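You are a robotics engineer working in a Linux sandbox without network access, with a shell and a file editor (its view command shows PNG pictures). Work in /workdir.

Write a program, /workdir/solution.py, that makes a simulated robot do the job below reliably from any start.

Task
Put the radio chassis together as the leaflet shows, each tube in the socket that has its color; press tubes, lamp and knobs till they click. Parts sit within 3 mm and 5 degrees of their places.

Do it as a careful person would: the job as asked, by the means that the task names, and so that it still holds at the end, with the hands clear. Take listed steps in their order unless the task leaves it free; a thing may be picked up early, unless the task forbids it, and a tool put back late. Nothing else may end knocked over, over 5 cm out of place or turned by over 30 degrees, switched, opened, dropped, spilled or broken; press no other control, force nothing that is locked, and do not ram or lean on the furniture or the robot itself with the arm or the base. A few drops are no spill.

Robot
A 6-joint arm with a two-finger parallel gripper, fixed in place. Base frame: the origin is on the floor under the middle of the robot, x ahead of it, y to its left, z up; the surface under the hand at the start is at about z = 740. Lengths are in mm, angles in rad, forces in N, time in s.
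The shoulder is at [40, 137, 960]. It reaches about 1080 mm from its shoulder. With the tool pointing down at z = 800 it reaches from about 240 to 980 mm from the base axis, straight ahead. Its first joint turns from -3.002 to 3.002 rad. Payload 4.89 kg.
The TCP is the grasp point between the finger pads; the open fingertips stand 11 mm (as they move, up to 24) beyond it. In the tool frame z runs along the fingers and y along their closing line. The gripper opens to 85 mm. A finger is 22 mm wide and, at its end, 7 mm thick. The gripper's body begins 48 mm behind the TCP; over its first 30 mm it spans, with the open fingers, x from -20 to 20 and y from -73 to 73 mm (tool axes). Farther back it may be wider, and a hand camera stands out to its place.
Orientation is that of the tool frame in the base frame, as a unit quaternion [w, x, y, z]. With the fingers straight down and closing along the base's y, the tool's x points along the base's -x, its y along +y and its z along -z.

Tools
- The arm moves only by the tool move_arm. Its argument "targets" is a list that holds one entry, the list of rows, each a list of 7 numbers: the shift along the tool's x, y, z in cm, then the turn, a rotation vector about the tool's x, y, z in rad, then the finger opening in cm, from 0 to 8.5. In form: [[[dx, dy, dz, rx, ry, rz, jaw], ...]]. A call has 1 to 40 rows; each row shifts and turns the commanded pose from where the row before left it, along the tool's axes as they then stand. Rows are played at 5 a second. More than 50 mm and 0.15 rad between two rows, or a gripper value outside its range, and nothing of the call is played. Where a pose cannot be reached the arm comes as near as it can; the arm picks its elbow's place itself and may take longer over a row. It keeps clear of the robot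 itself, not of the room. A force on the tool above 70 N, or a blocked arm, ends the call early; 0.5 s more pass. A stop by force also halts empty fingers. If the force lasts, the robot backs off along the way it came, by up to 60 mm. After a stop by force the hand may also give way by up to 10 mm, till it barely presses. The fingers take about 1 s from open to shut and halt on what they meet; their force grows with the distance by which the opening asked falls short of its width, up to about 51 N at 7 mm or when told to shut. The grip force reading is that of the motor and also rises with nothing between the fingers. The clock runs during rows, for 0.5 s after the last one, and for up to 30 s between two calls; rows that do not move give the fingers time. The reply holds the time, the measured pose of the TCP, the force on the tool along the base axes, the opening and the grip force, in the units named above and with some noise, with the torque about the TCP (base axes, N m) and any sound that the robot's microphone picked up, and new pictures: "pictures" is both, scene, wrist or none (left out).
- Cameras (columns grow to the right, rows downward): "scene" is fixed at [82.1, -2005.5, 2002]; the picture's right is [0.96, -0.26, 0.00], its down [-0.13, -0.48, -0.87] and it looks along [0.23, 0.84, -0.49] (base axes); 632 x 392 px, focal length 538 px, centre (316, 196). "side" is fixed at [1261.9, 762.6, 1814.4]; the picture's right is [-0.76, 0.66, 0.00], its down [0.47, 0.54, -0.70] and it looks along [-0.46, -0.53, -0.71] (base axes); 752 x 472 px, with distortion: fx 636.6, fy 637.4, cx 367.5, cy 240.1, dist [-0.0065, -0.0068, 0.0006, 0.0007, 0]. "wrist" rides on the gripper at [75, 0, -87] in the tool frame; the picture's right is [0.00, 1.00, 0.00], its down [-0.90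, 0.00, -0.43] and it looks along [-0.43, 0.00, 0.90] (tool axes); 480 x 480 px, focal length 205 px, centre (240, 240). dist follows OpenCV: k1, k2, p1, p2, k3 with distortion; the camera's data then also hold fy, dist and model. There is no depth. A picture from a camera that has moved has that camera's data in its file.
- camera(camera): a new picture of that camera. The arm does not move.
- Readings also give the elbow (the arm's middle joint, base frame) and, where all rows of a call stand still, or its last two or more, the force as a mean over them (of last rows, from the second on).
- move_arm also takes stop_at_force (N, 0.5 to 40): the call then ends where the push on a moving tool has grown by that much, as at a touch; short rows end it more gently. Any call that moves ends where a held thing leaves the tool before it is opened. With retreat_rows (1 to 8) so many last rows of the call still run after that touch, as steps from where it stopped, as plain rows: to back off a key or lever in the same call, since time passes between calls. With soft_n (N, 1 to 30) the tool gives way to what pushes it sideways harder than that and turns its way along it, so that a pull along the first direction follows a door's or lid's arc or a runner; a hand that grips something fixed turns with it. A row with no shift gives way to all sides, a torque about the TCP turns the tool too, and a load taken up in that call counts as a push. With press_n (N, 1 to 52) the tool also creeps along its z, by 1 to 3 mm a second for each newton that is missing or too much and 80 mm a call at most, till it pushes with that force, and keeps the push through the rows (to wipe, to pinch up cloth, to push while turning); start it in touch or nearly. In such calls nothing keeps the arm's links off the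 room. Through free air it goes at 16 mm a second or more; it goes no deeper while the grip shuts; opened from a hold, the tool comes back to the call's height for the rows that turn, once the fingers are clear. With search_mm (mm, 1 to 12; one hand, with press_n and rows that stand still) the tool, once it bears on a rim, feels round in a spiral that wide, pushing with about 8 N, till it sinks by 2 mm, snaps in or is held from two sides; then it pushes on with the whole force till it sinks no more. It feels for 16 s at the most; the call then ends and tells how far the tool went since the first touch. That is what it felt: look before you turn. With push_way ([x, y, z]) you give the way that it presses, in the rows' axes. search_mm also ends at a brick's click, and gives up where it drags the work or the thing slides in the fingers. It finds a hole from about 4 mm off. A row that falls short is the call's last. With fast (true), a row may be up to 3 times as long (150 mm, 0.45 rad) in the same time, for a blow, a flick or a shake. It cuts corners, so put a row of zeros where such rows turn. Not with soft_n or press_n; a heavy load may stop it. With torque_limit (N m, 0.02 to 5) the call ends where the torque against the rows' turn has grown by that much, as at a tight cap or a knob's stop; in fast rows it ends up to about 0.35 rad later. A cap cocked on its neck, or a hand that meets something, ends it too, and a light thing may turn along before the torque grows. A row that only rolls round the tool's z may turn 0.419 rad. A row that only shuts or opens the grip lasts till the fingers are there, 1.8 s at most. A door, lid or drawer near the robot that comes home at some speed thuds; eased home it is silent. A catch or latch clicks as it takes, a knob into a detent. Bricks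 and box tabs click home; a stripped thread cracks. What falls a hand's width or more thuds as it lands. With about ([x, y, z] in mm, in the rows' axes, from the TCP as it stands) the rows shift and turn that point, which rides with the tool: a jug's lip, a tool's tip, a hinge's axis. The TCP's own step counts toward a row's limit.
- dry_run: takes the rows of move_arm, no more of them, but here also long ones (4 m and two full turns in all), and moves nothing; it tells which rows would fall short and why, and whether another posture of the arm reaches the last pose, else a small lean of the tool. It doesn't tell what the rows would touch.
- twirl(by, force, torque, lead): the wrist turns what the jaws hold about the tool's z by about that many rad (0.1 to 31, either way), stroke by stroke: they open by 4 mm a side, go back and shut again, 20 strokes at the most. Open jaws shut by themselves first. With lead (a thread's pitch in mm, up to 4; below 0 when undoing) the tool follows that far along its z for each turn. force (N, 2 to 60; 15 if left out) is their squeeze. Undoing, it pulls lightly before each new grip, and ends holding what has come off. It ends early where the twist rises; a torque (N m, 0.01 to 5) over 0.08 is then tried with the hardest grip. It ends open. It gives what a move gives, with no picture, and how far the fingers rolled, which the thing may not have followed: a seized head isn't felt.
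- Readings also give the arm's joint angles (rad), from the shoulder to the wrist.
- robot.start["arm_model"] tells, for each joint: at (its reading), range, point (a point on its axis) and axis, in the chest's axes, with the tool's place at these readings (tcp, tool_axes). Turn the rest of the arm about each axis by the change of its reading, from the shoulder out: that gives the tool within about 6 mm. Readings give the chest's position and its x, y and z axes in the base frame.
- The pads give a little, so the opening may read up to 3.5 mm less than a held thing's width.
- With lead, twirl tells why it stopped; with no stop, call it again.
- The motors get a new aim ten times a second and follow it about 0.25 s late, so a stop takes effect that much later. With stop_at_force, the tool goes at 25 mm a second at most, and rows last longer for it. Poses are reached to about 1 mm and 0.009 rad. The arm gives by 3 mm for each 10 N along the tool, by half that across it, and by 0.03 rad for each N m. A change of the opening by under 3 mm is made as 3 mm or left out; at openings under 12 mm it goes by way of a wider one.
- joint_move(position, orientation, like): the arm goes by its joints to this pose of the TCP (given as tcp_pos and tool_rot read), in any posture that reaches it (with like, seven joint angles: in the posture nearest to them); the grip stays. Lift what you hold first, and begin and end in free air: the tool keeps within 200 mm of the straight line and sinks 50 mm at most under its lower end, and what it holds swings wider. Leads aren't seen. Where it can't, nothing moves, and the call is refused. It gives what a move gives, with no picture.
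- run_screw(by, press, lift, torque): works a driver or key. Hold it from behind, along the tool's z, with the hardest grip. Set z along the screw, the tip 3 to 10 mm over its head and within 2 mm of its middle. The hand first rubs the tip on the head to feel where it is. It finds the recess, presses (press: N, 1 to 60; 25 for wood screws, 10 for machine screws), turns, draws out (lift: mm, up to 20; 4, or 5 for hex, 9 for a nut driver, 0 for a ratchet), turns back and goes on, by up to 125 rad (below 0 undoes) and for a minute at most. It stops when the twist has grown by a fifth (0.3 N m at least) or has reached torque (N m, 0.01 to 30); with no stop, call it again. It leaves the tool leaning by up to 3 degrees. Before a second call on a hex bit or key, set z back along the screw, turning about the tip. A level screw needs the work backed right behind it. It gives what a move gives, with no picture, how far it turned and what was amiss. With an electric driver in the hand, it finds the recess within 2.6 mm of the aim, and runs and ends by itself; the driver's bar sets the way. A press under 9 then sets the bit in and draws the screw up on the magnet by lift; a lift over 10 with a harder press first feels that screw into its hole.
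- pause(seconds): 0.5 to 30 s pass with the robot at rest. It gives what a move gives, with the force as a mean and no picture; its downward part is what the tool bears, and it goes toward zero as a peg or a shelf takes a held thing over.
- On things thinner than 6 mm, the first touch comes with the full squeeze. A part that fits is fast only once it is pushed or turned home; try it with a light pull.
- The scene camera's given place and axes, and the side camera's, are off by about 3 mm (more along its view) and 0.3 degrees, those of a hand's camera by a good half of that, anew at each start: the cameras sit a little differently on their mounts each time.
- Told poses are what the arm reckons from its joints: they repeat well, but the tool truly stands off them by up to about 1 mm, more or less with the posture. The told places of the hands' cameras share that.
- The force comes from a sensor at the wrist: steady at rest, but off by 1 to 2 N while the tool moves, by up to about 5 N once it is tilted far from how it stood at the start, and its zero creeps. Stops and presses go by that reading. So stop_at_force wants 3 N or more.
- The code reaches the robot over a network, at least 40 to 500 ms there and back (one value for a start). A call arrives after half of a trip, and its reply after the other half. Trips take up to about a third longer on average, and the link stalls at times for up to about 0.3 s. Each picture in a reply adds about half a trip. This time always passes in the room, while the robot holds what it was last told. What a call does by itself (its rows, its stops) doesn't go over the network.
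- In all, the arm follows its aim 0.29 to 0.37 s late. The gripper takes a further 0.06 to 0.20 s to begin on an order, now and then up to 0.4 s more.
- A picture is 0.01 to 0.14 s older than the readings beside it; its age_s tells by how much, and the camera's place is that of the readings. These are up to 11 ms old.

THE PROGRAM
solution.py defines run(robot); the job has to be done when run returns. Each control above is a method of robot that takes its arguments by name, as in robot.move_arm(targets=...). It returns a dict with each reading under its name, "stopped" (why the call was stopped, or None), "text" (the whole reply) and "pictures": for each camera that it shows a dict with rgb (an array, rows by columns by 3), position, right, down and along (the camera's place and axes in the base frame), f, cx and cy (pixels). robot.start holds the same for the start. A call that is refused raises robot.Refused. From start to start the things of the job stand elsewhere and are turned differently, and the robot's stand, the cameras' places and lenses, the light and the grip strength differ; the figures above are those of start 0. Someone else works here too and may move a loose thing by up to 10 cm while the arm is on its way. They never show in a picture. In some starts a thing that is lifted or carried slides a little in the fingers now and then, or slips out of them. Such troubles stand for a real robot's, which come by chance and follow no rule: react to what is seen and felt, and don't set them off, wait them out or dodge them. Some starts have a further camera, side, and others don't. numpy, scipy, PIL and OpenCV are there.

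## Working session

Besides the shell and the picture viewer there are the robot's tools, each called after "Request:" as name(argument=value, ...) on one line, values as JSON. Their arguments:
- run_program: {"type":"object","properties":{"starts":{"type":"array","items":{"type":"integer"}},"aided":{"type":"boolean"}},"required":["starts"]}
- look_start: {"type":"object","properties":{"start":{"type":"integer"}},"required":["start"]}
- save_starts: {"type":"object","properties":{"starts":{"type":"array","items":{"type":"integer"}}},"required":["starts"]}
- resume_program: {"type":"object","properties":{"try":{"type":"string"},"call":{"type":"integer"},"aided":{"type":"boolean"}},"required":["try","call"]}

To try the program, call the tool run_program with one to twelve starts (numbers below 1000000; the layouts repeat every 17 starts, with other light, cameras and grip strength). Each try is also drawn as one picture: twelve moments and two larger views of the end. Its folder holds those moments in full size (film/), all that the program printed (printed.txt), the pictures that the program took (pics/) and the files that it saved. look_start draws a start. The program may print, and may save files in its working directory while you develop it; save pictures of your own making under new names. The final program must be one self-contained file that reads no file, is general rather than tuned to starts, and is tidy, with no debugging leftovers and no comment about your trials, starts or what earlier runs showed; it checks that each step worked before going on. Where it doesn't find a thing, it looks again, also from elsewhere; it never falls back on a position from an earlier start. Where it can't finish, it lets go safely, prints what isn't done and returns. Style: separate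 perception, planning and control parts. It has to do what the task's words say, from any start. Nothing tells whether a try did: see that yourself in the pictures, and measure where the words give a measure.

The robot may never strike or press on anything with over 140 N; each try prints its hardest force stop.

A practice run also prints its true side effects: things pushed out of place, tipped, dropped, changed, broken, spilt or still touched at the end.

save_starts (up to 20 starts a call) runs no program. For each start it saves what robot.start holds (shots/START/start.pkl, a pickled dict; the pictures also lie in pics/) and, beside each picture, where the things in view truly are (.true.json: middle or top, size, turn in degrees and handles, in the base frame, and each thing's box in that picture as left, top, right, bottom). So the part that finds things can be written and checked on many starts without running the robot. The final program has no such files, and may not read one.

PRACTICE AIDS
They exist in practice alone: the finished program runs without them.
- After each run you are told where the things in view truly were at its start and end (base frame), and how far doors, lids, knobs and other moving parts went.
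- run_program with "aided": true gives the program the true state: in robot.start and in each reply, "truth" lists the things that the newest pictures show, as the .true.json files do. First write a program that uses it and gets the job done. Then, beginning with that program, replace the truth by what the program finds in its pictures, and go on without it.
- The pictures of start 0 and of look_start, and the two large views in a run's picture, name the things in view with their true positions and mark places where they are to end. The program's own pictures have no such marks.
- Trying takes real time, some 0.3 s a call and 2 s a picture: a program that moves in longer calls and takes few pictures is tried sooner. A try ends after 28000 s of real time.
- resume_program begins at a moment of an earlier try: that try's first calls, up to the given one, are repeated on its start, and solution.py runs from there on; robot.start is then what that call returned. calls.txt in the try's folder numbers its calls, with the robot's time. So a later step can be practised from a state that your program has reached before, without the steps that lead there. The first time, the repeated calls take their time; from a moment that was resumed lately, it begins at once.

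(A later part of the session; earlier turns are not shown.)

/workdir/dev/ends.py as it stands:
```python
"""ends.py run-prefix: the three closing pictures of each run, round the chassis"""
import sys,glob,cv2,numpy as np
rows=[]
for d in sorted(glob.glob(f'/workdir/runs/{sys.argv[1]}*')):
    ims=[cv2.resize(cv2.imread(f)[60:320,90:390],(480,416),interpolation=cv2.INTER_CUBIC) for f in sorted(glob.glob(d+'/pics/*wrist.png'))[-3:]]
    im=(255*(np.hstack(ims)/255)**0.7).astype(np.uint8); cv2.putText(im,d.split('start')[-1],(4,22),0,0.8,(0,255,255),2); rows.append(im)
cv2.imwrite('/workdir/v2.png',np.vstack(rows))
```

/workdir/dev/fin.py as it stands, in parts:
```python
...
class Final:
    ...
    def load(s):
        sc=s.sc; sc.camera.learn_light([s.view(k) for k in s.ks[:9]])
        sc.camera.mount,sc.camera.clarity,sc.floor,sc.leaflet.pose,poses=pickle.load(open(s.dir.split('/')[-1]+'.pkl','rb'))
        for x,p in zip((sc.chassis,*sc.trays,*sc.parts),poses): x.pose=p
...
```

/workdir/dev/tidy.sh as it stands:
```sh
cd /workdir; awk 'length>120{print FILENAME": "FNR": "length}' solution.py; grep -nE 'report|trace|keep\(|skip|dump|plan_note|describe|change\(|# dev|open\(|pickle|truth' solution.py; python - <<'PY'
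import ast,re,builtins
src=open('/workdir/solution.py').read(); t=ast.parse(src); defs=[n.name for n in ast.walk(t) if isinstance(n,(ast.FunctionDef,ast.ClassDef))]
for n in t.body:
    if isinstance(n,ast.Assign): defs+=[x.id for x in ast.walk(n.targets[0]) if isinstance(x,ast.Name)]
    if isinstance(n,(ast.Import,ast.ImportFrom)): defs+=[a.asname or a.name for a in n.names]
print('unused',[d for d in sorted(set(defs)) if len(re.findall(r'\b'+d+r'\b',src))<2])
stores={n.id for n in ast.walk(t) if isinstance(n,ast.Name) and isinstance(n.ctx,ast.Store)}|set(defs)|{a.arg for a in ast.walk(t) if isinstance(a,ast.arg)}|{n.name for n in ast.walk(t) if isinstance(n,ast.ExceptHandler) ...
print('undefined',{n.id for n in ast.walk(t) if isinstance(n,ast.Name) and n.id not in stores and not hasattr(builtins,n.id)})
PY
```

View /workdir/v2.png

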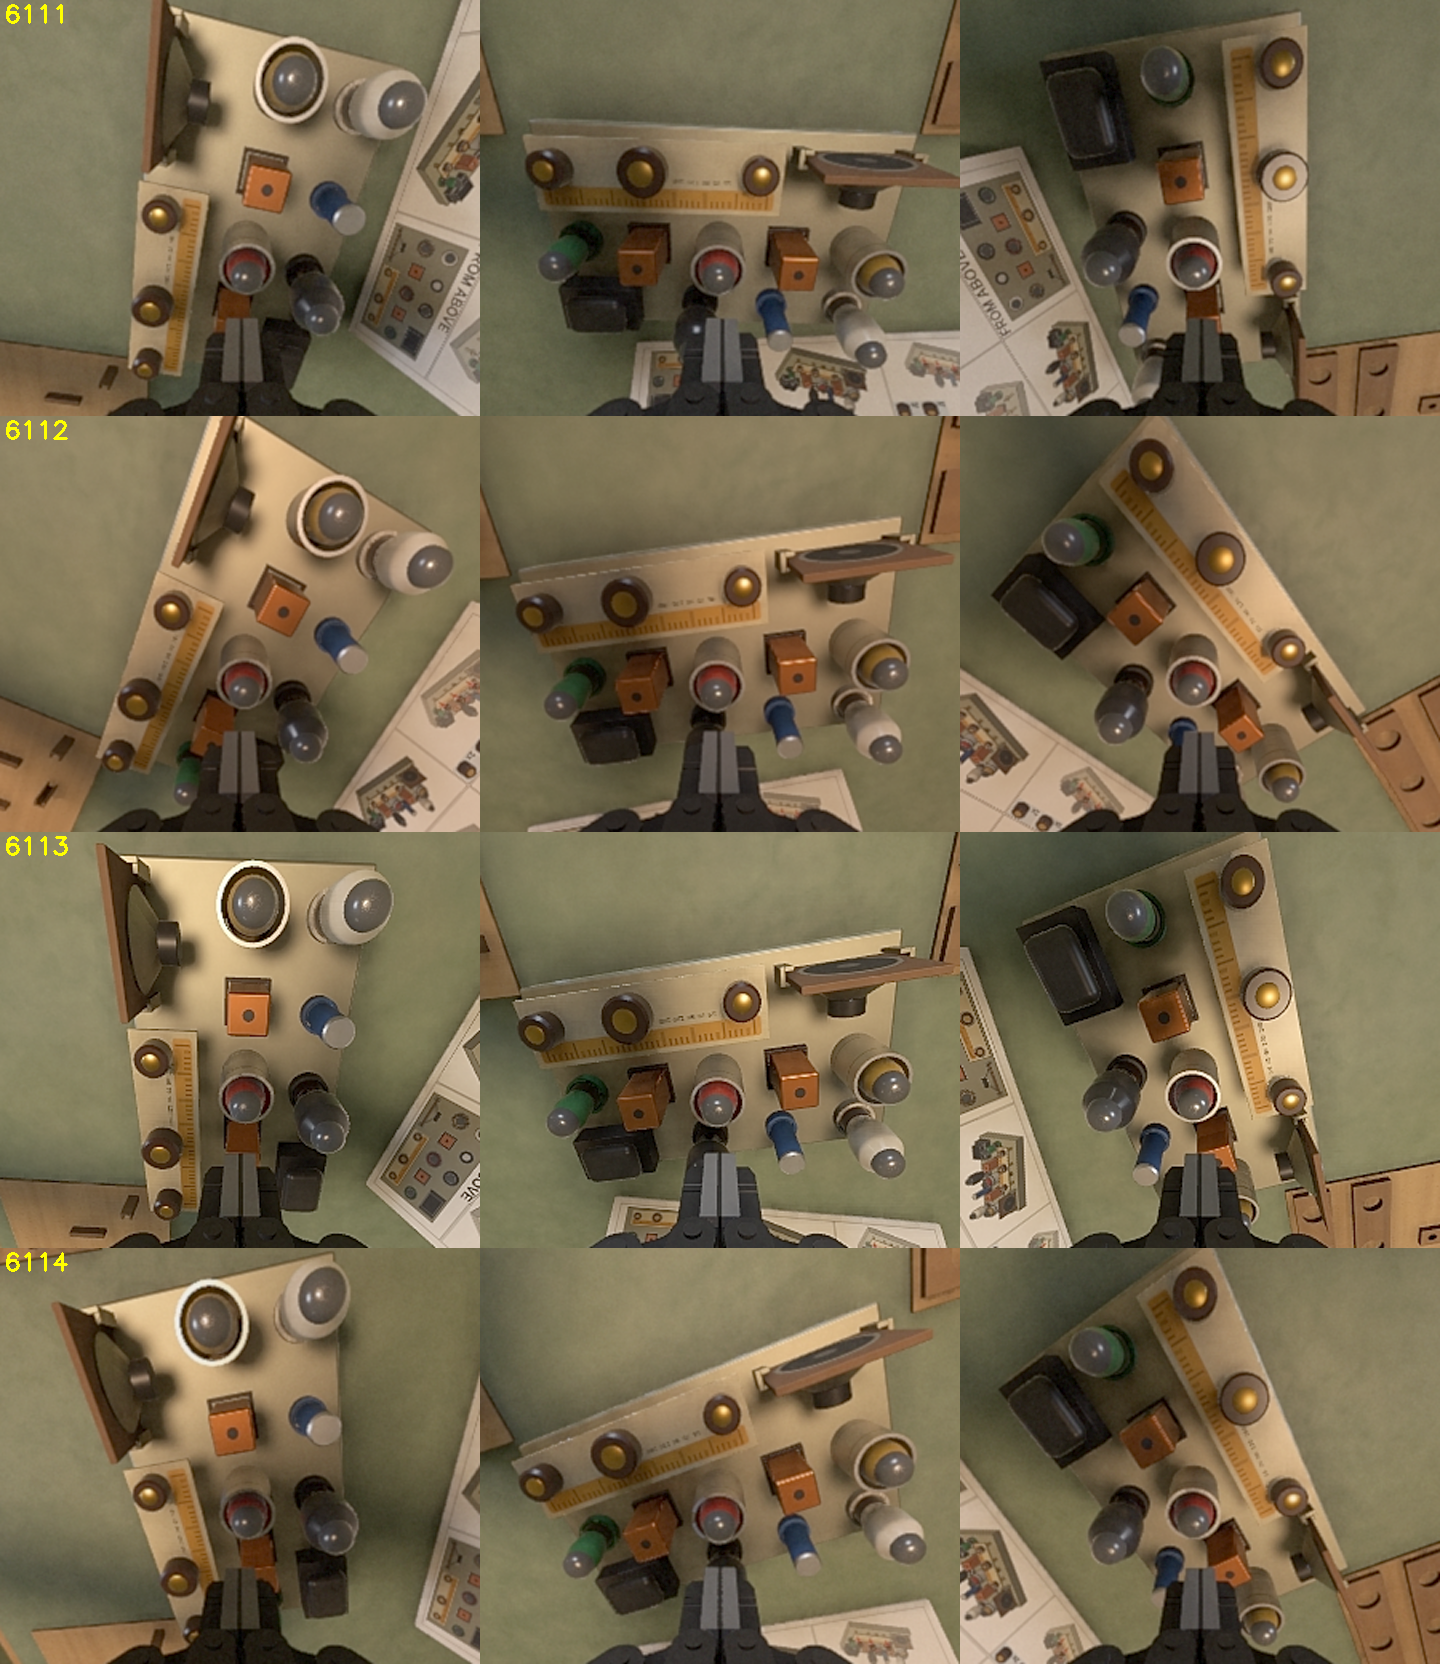

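```bash
cd /workdir/dev; cat > lampcheck.py <<'EOF'
import sys,glob,json,cv2,numpy as np
rows=[]
for spec in sys.argv[1:]:
    run,x,y=spec.split(','); P=np.array([float(x),float(y),795.]); d=glob.glob(f'/workdir/runs/*start{run}')[-1]; ims=[]
    for f in sorted(glob.glob(d+'/pics/*wrist.png')):
        w=json.load(open(f[:-3]+'json')); q=np.array([w['right'],w['down'],w['along']])@(P-w['position'])
        u=np.array([w['cx'],w['cy']])+w['f']*q[:2]/max(q[2],1)
        if 40<q[2]<260 and 40<u[0]<440 and 40<u[1]<330:
            h=int(35*w['f']/q[2]); im=cv2.copyMakeBorder(cv2.imread(f),*[200]*4,0); a,b=(u+200).astype(int)
            im=(255*(cv2.resize(im[b-h:b+h,a-h:a+h],(150,150),interpolation=cv2.INTER_CUBIC)/255)**.7).astype(np.uint8)
            cv2.putText(im,run+':'+f.split('/')[-1][:3],(2,12),0,0.45,(0,255,255),1); ims.append(im)
    ims=ims[-20:]; ims+=[0*ims[0]]*(20-len(ims)); rows+=[np.hstack(ims[:10]),np.hstack(ims[10:])]
cv2.imwrite('/workdir/v.png',np.vstack(rows))
EOF
python lampcheck.py 6105,723,-168 6108,890,-69 6114,744,-228
```

```text
(no output)
```

View /workdir/v.png

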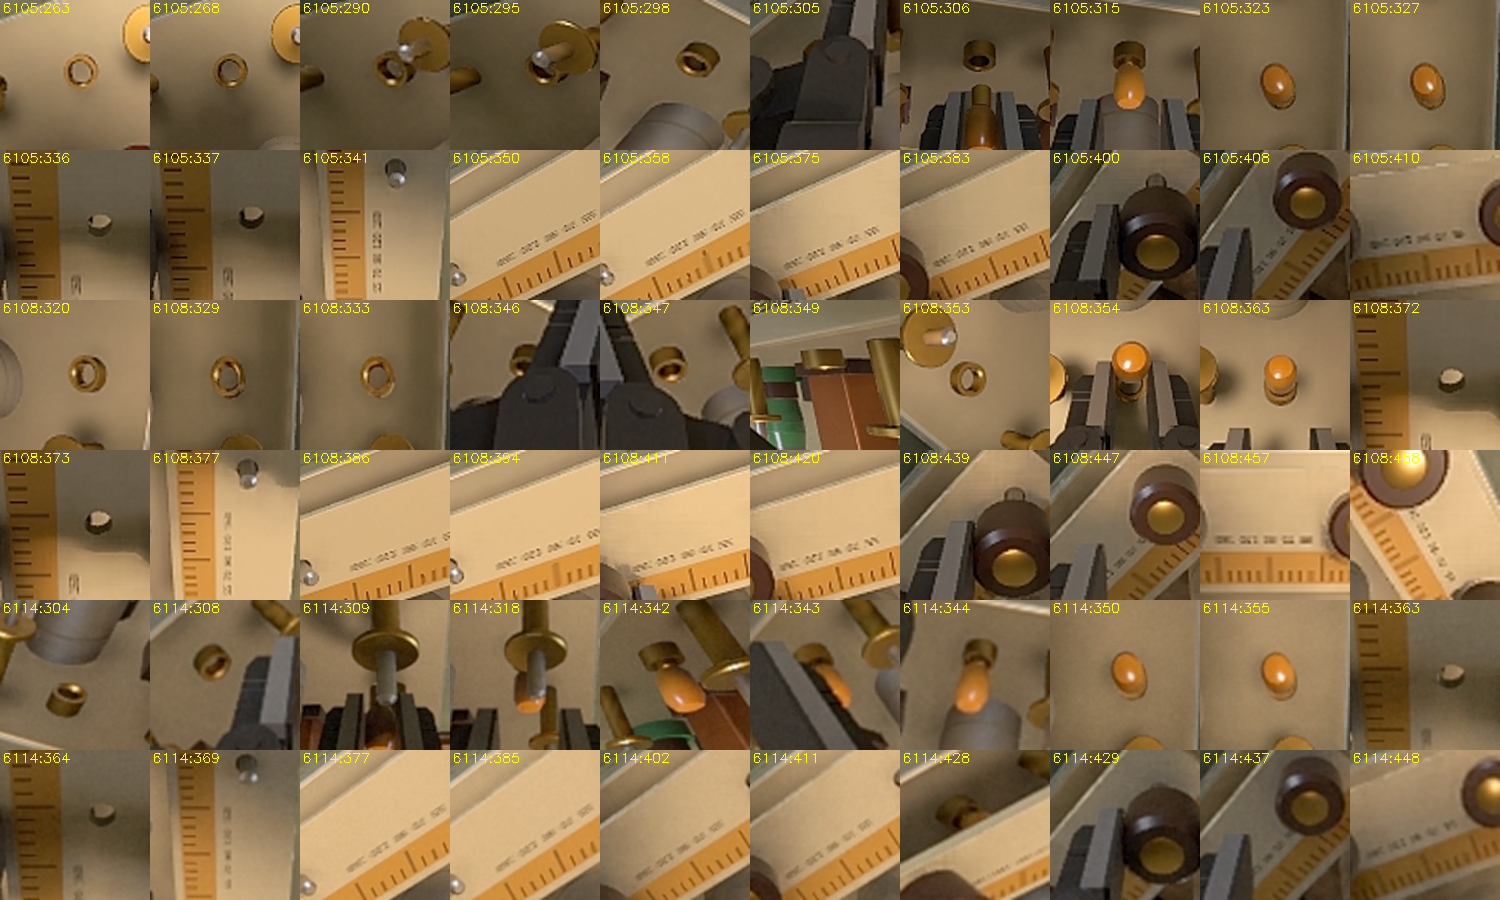

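Request:
run_program(starts=[6115,6116,6117,6118])

```text
start 6115: the program ran to its end; ended at 1343 s after 358 calls; force stops 0; side effects: none; picture: runs/048_start6115/film.png
truly, at the start (base frame, mm): radio chassis middle [819.0, -116.0, 785.0], turned -93.0 degrees; tube shield middle [544.0, 302.0, 772.0], turned -2.0 degrees; coil can middle [753.0, -451.0, 776.0], turned -6.0 degrees; tube shield middle [544.0, 119.0, 773.0], turned -103.0 degrees; coil can middle [732.0, -495.0, 776.0], turned -90.0 degrees; filter capacitor middle [702.0, 117.0, 779.0], turned -168.0 degrees; radio speaker middle [736.0, -347.0, 788.0], turned -90.0 degrees; dial plate middle [660.0, -405.0, 760.0], turned -90.0 degrees; gold radio tube middle [665.0, 185.0, 785.0], turned -90.0 degrees; red radio tube middle [735.0, 263.0, 785.0], turned -90.0 degrees; green radio tube middle [842.0, 62.0, 753.0], turned 137.0 degrees; white radio tube middle [867.0, 204.0, 758.0], turned -160.0 degrees; black radio tube middle [665.0, 263.0, 791.0], turned -90.0 degrees; dial lamp middle [612.0, 73.0, 753.0], turned -61.0 degrees; small radio knob middle [566.0, -519.0, 755.0], turned -156.0 degrees; large tuning knob middle [547.0, -304.0, 753.0], turned -63.0 degrees
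truly, at the end (base frame, mm): radio chassis middle [819.0, -116.0, 785.0], turned -93.0 degrees; tube shield middle [828.0, 1.0, 809.0], turned -53.0 degrees; coil can middle [819.0, -178.0, 810.0], turned 87.0 degrees; tube shield middle [822.0, -120.0, 809.0], turned -121.0 degrees; coil can middle [825.0, -59.0, 810.0], turned -3.0 degrees; filter capacitor middle [884.0, -69.0, 813.0], turned -175.0 degrees; radio speaker middle [766.0, -16.0, 822.0], turned -93.0 degrees; dial plate middle [759.0, -160.0, 816.0], turned -93.0 degrees; gold radio tube middle [828.0, 1.0, 821.0], turned -101.0 degrees; red radio tube middle [823.0, -119.0, 821.0], turned -148.0 degrees; green radio tube middle [817.0, -238.0, 815.0], turned -114.0 degrees; white radio tube middle [886.0, -1.0, 825.0], turned 117.0 degrees; black radio tube middle [880.0, -137.0, 827.0], turned -119.0 degrees; small radio knob middle [757.0, -89.0, 829.0], turned -158.0 degrees; large tuning knob middle [753.0, -167.0, 829.0], turned -83.0 degrees; small radio knob middle [750.0, -229.0, 829.0], turned -115.0 degrees
shield: it is no longer where it was
The radio is put together.

start 6116: the program ran to its end; ended at 1342 s after 369 calls; force stops 0; side effects: none; picture: runs/048_start6116/film.png
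truly, at the start (base frame, mm): radio chassis middle [887.0, -13.0, 785.0], turned -93.0 degrees; tube shield middle [606.0, 401.0, 772.0], turned -159.0 degrees; coil can middle [853.0, -383.0, 754.0], turned -3.0 degrees; tube shield middle [649.0, 242.0, 775.0], turned -80.0 degrees; coil can middle [749.0, -427.0, 776.0], turned -177.0 degrees; filter capacitor middle [657.0, 334.0, 779.0], turned 169.0 degrees; radio speaker middle [782.0, -254.0, 788.0], turned -89.0 degrees; dial plate middle [708.0, -314.0, 760.0], turned -89.0 degrees; gold radio tube middle [786.0, 284.0, 785.0], turned 130.0 degrees; red radio tube middle [785.0, 363.0, 785.0], turned -90.0 degrees; green radio tube middle [848.0, 255.0, 754.0], turned 59.0 degrees; white radio tube middle [855.0, 338.0, 758.0], turned -4.0 degrees; black radio tube middle [715.0, 363.0, 791.0], turned -90.0 degrees; dial lamp middle [590.0, 179.0, 747.0], turned 167.0 degrees; small radio knob middle [657.0, -426.0, 755.0], turned -152.0 degrees; large tuning knob middle [614.0, -265.0, 755.0], turned 107.0 degrees
truly, at the end (base frame, mm): radio chassis middle [887.0, -13.0, 785.0], turned -93.0 degrees; tube shield middle [896.0, 104.0, 809.0], turned 177.0 degrees; coil can middle [894.0, 45.0, 810.0], turned 177.0 degrees; tube shield middle [891.0, -15.0, 809.0], turned -109.0 degrees; coil can middle [889.0, -75.0, 810.0], turned 178.0 degrees; filter capacitor middle [951.0, 34.0, 813.0], turned 52.0 degrees; radio speaker middle [834.0, 87.0, 821.0], turned -93.0 degrees; dial plate middle [827.0, -57.0, 816.0], turned -93.0 degrees; gold radio tube middle [896.0, 104.0, 821.0], turned 126.0 degrees; red radio tube middle [891.0, -16.0, 821.0], turned -151.0 degrees; green radio tube middle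 [886.0, -135.0, 815.0], turned 170.0 degrees; white radio tube middle [954.0, 102.0, 825.0], turned 111.0 degrees; black radio tube middle [948.0, -34.0, 827.0], turned 133.0 degrees; dial lamp middle [831.0, -23.0, 795.0], turned 148.0 degrees; small radio knob middle [825.0, 13.0, 829.0], turned -170.0 degrees; large tuning knob middle [822.0, -65.0, 829.0], turned 136.0 degrees
The radio is put together.

start 6117: the program ran to its end; ended at 1325 s after 343 calls; force stops 0; side effects: none; picture: runs/048_start6117/film.png
truly, at the start (base frame, mm): radio chassis middle [795.0, -113.0, 785.0], turned -84.0 degrees; tube shield middle [540.0, 260.0, 775.0], turned -90.0 degrees; coil can middle [682.0, -433.0, 776.0], turned -90.0 degrees; tube shield middle [536.0, 122.0, 775.0], turned 125.0 degrees; coil can middle [643.0, -564.0, 754.0], turned -38.0 degrees; filter capacitor middle [580.0, 181.0, 779.0], turned -131.0 degrees; radio speaker middle [686.0, -347.0, 788.0], turned -90.0 degrees; dial plate middle [610.0, -405.0, 760.0], turned -90.0 degrees; gold radio tube middle [738.0, 273.0, 754.0], turned 5.0 degrees; red radio tube middle [748.0, 203.0, 754.0], turned -47.0 degrees; green radio tube middle [746.0, 156.0, 753.0], turned -32.0 degrees; white radio tube middle [685.0, 185.0, 789.0], turned -90.0 degrees; black radio tube middle [615.0, 263.0, 791.0], turned -90.0 degrees; dial lamp middle [540.0, 185.0, 761.0], turned -90.0 degrees; small radio knob middle [540.0, -493.0, 755.0], turned 58.0 degrees; large tuning knob middle [516.0, -294.0, 755.0], turned 141.0 degrees
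truly, at the end (base frame, mm): radio chassis middle [795.0, -113.0, 785.0], turned -84.0 degrees; tube shield middle [799.0, -114.0, 809.0], turned -132.0 degrees; coil can middle [805.0, -174.0, 810.0], turned 6.0 degrees; tube shield middle [788.0, 5.0, 809.0], turned 125.0 degrees; coil can middle [793.0, -56.0, 810.0], turned 96.0 degrees; filter capacitor middle [853.0, -57.0, 813.0], turned -142.0 degrees; radio speaker middle [728.0, -22.0, 821.0], turned -84.0 degrees; dial plate middle [742.0, -166.0, 816.0], turned -84.0 degrees; gold radio tube middle [788.0, 5.0, 821.0], turned 102.0 degrees; red radio tube middle [799.0, -115.0, 821.0], turned 153.0 degrees; green radio tube middle [811.0, -234.0, 815.0], turned -127.0 degrees; white radio tube middle [845.0, 10.0, 825.0], turned -114.0 degrees; black radio tube middle [859.0, -125.0, 827.0], turned -114.0 degrees; dial lamp middle [741.0, -131.0, 795.0], turned -34.0 degrees; small radio knob middle [744.0, -235.0, 829.0], turned 80.0 degrees; large tuning knob middle [738.0, -173.0, 829.0], turned 154.0 degrees
The radio is put together.

start 6118: the program ran to its end; ended at 1655 s after 420 calls; force stops 0; side effects: none; picture: runs/048_start6118/film.png
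truly, at the start (base frame, mm): radio chassis middle [769.0, -161.0, 785.0], turned -95.0 degrees; tube shield middle [495.0, 238.0, 772.0], turned -105.0 degrees; coil can middle [711.0, -495.0, 776.0], turned -171.0 degrees; tube shield middle [509.0, 87.0, 775.0], turned 103.0 degrees; coil can middle [752.0, -552.0, 754.0], turned -170.0 degrees; filter capacitor middle [556.0, 33.0, 779.0], turned -95.0 degrees; radio speaker middle [686.0, -397.0, 788.0], turned -90.0 degrees; dial plate middle [610.0, -455.0, 760.0], turned -90.0 degrees; gold radio tube middle [743.0, 77.0, 755.0], turned -81.0 degrees; red radio tube middle [734.0, 222.0, 754.0], turned 149.0 degrees; green radio tube middle [685.0, 57.0, 779.0], turned -90.0 degrees; white radio tube middle [685.0, 135.0, 789.0], turned -90.0 degrees; black radio tube middle [570.0, 110.0, 766.0], turned -166.0 degrees; dial lamp middle [530.0, 182.0, 753.0], turned -68.0 degrees; small radio knob middle [534.0, -542.0, 755.0], turned 145.0 degrees; large tuning knob middle [509.0, -459.0, 755.0], turned -70.0 degrees
truly, at the end (base frame, mm): radio chassis middle [770.0, -161.0, 785.0], turned -95.0 degrees; tube shield middle [784.0, -43.0, 809.0], turned -134.0 degrees; coil can middle [767.0, -224.0, 810.0], turned -95.0 degrees; tube shield middle [773.0, -164.0, 809.0], turned 94.0 degrees; coil can middle [779.0, -104.0, 810.0], turned -5.0 degrees; filter capacitor middle [836.0, -117.0, 813.0], turned -100.0 degrees; radio speaker middle [721.0, -59.0, 821.0], turned -95.0 degrees; dial plate middle [707.0, -203.0, 816.0], turned -95.0 degrees; gold radio tube middle [784.0, -44.0, 821.0], turned 170.0 degrees; red radio tube middle [773.0, -164.0, 821.0], turned -170.0 degrees; green radio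 tube middle [763.0, -283.0, 815.0], turned -132.0 degrees; white radio tube middle [842.0, -49.0, 825.0], turned -105.0 degrees; black radio tube middle [830.0, -185.0, 827.0], turned -90.0 degrees; dial lamp middle [713.0, -168.0, 795.0], turned -124.0 degrees; small radio knob middle [697.0, -271.0, 829.0], turned 173.0 degrees; large tuning knob middle [702.0, -210.0, 829.0], turned -31.0 degrees
coil can: the arm stopped on its way
shield: it cannot be made out in the fingers
The radio is put together.
```

```bash
cd /workdir; cmp solution.py final_045.py && echo same; cd dev; python ends.py 048; python lampcheck.py 6115,762,-126
```

```text
same
```

View /workdir/v2.png

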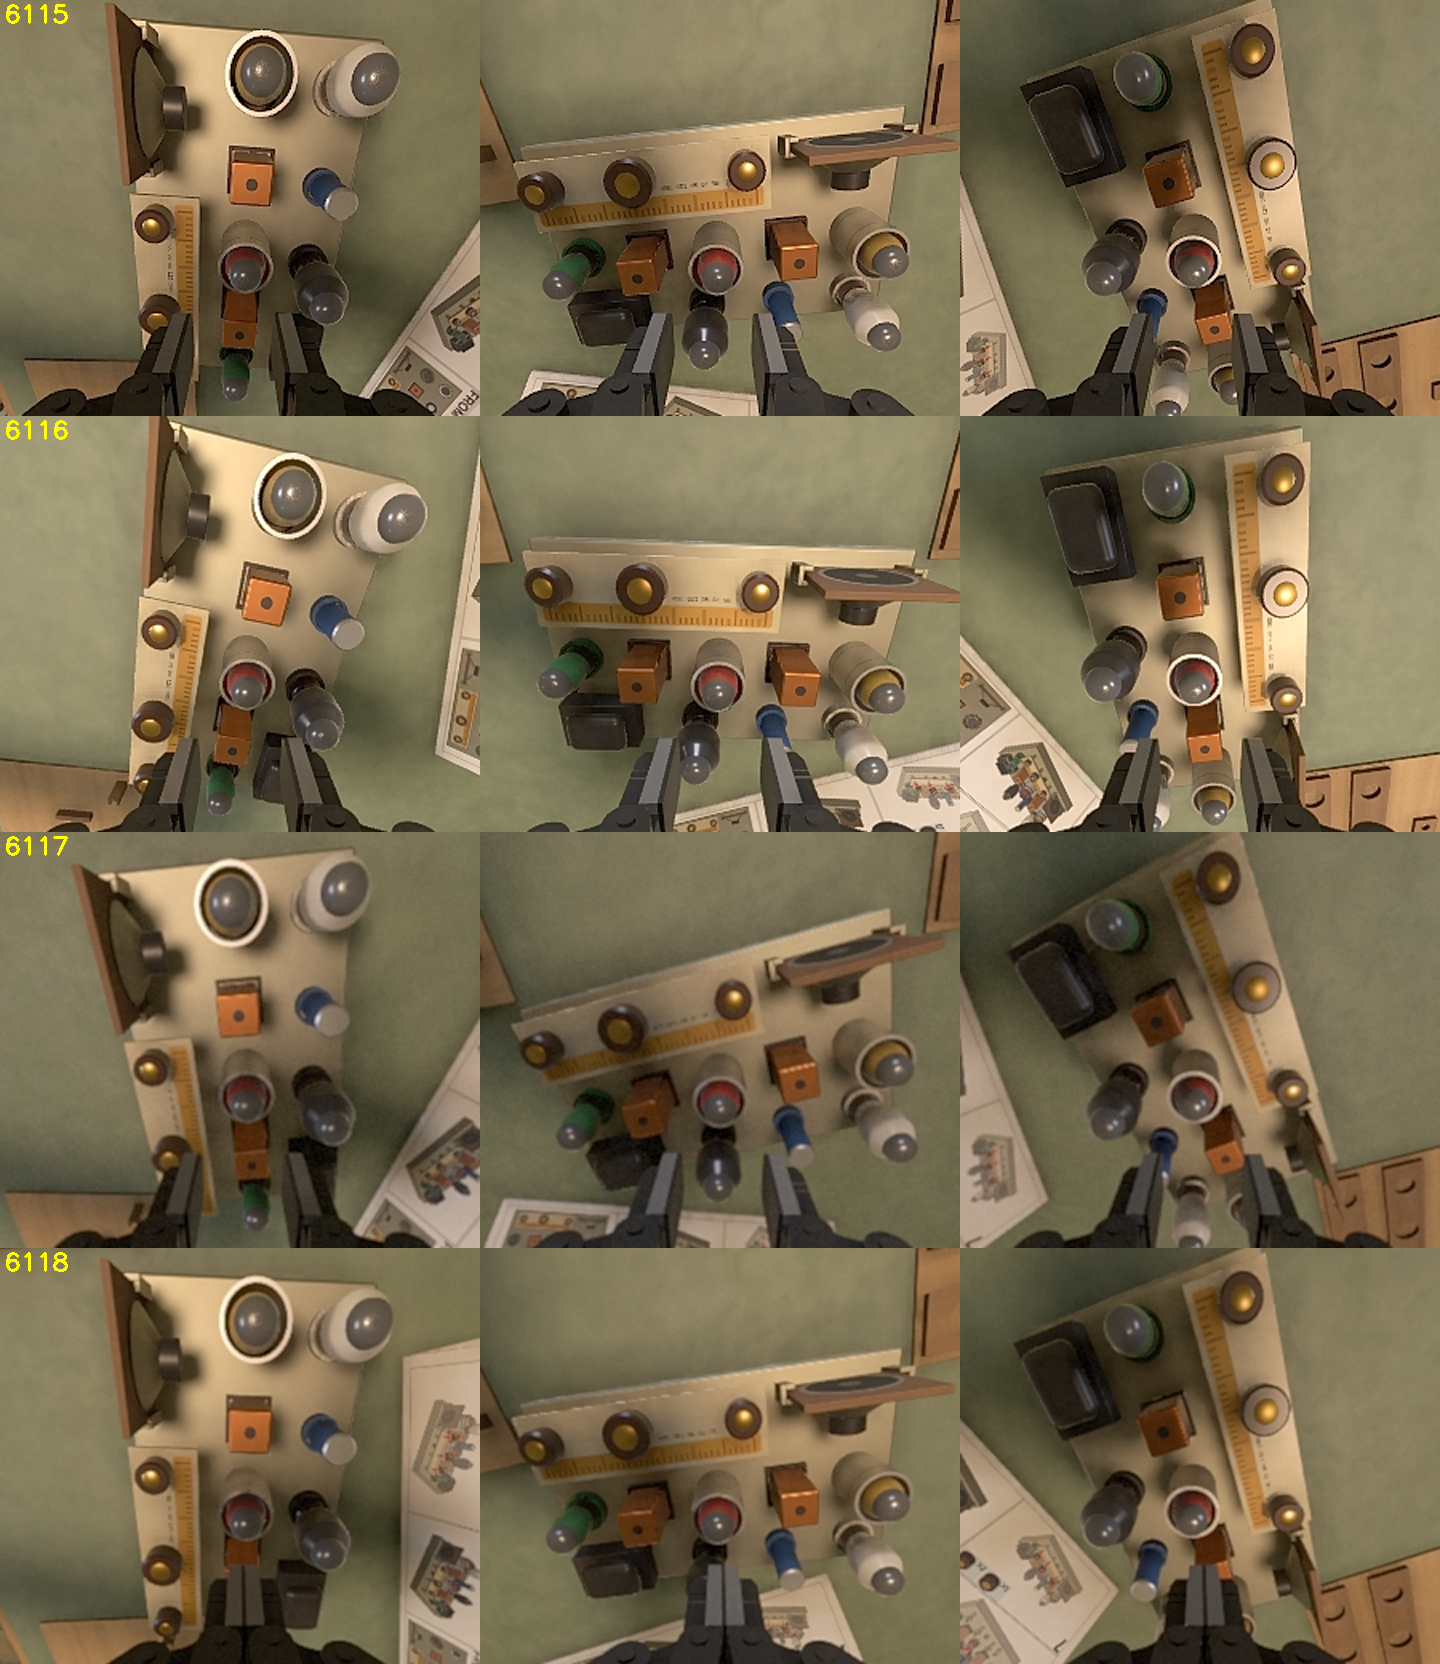

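View /workdir/v.png

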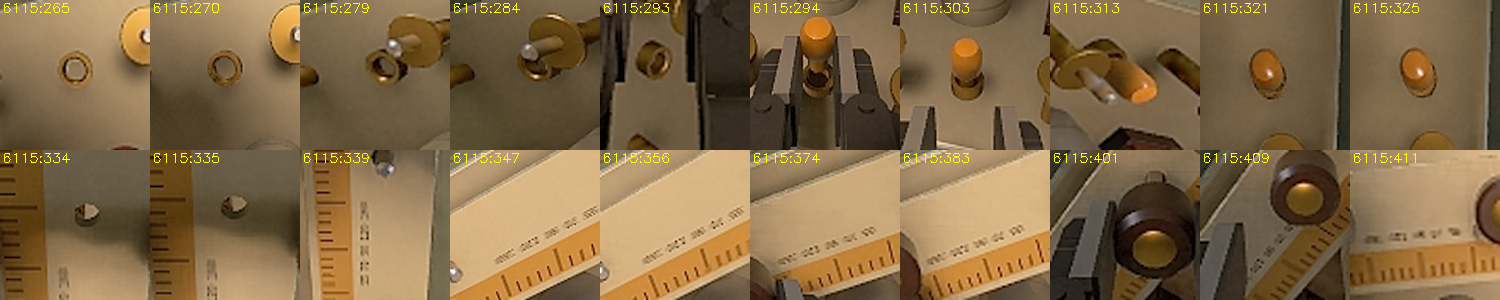

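Request:
run_program(starts=[6119])

```text
start 6119: the program ran to its end; ended at 1411 s after 386 calls; force stops 0; side effects: none; picture: runs/049_start6119/film.png
truly, at the start (base frame, mm): radio chassis middle [951.0, -123.0, 785.0], turned -89.0 degrees; tube shield middle [654.0, 277.0, 775.0], turned 85.0 degrees; coil can middle [832.0, -433.0, 776.0], turned -90.0 degrees; tube shield middle [669.0, 144.0, 775.0], turned -91.0 degrees; coil can middle [857.0, -510.0, 776.0], turned -25.0 degrees; filter capacitor middle [758.0, 113.0, 779.0], turned -91.0 degrees; radio speaker middle [836.0, -347.0, 788.0], turned -90.0 degrees; dial plate middle [760.0, -405.0, 760.0], turned -90.0 degrees; gold radio tube middle [713.0, 219.0, 760.0], turned 11.0 degrees; red radio tube middle [933.0, 93.0, 755.0], turned 126.0 degrees; green radio tube middle [828.0, 112.0, 779.0], turned -91.0 degrees; white radio tube middle [829.0, 190.0, 789.0], turned -91.0 degrees; black radio tube middle [795.0, 270.0, 791.0], turned 76.0 degrees; dial lamp middle [697.0, 64.0, 747.0], turned 141.0 degrees; small radio knob middle [648.0, -457.0, 753.0], turned 57.0 degrees; large tuning knob middle [695.0, -405.0, 755.0], turned 89.0 degrees
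truly, at the end (base frame, mm): radio chassis middle [951.0, -123.0, 785.0], turned -89.0 degrees; tube shield middle [954.0, -124.0, 809.0], turned 64.0 degrees; coil can middle [954.0, -65.0, 810.0], turned 0.0 degrees; tube shield middle [955.0, -5.0, 809.0], turned 129.0 degrees; coil can middle [955.0, -184.0, 810.0], turned 0.0 degrees; filter capacitor middle [1013.0, -72.0, 813.0], turned -93.0 degrees; radio speaker middle [893.0, -26.0, 821.0], turned -89.0 degrees; dial plate middle [894.0, -170.0, 816.0], turned -89.0 degrees; gold radio tube middle [954.0, -5.0, 821.0], turned 123.0 degrees; red radio tube middle [955.0, -125.0, 821.0], turned -23.0 degrees; green radio tube middle [956.0, -245.0, 815.0], turned 128.0 degrees; white radio tube middle [1012.0, -4.0, 825.0], turned -85.0 degrees; black radio tube middle [1013.0, -140.0, 827.0], turned -30.0 degrees; dial lamp middle [895.0, -135.0, 795.0], turned -128.0 degrees; small radio knob middle [888.0, -99.0, 829.0], turned 5.0 degrees; large tuning knob middle [889.0, -177.0, 829.0], turned 113.0 degrees
red tube: it has slid too far in the fingers
The radio is put together.
```

```bash
cd /workdir/dev; cat > stops.py <<'EOF'
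"""the pictures just before and in each five-view search of a final-build run"""
import sys,glob,json,cv2,numpy as np
rows=[]
for run in sys.argv[1:]:
    d=glob.glob(f'/workdir/runs/*start{run}')[-1]; fs=sorted(glob.glob(d+'/pics/*wrist.png')); ks=[int(f.split('/')[-1][:3]) for f in fs]
    i=30
    while i<len(ks)-5:
        if ks[i+4]-ks[i]<=5:
            j=i
            while j+1<len(ks) and ks[j+1]-ks[j]<=2: j+=1
            print(run,ks[i],ks[j]); ims=[]
            for n in (i-1,i+1,i+3,min(i+5,j),j):
                im=(255*(cv2.resize(cv2.imread(fs[n])[:400],(360,300),interpolation=cv2.INTER_AREA)/255)**.7).astype(np.uint8)
                cv2.putText(im,f'{run}:{ks[n]}',(2,16),0,0.55,(0,255,255),2); ims.append(im)
            rows.append(np.hstack(ims)); i=j
        i+=1
cv2.imwrite('/workdir/v.png',np.vstack(rows[:7]))
EOF
python stops.py 6109 6110 6113 6118
```

```text
6110 90 100
6113 277 286
6118 79 89
6118 97 108
6118 306 315
```

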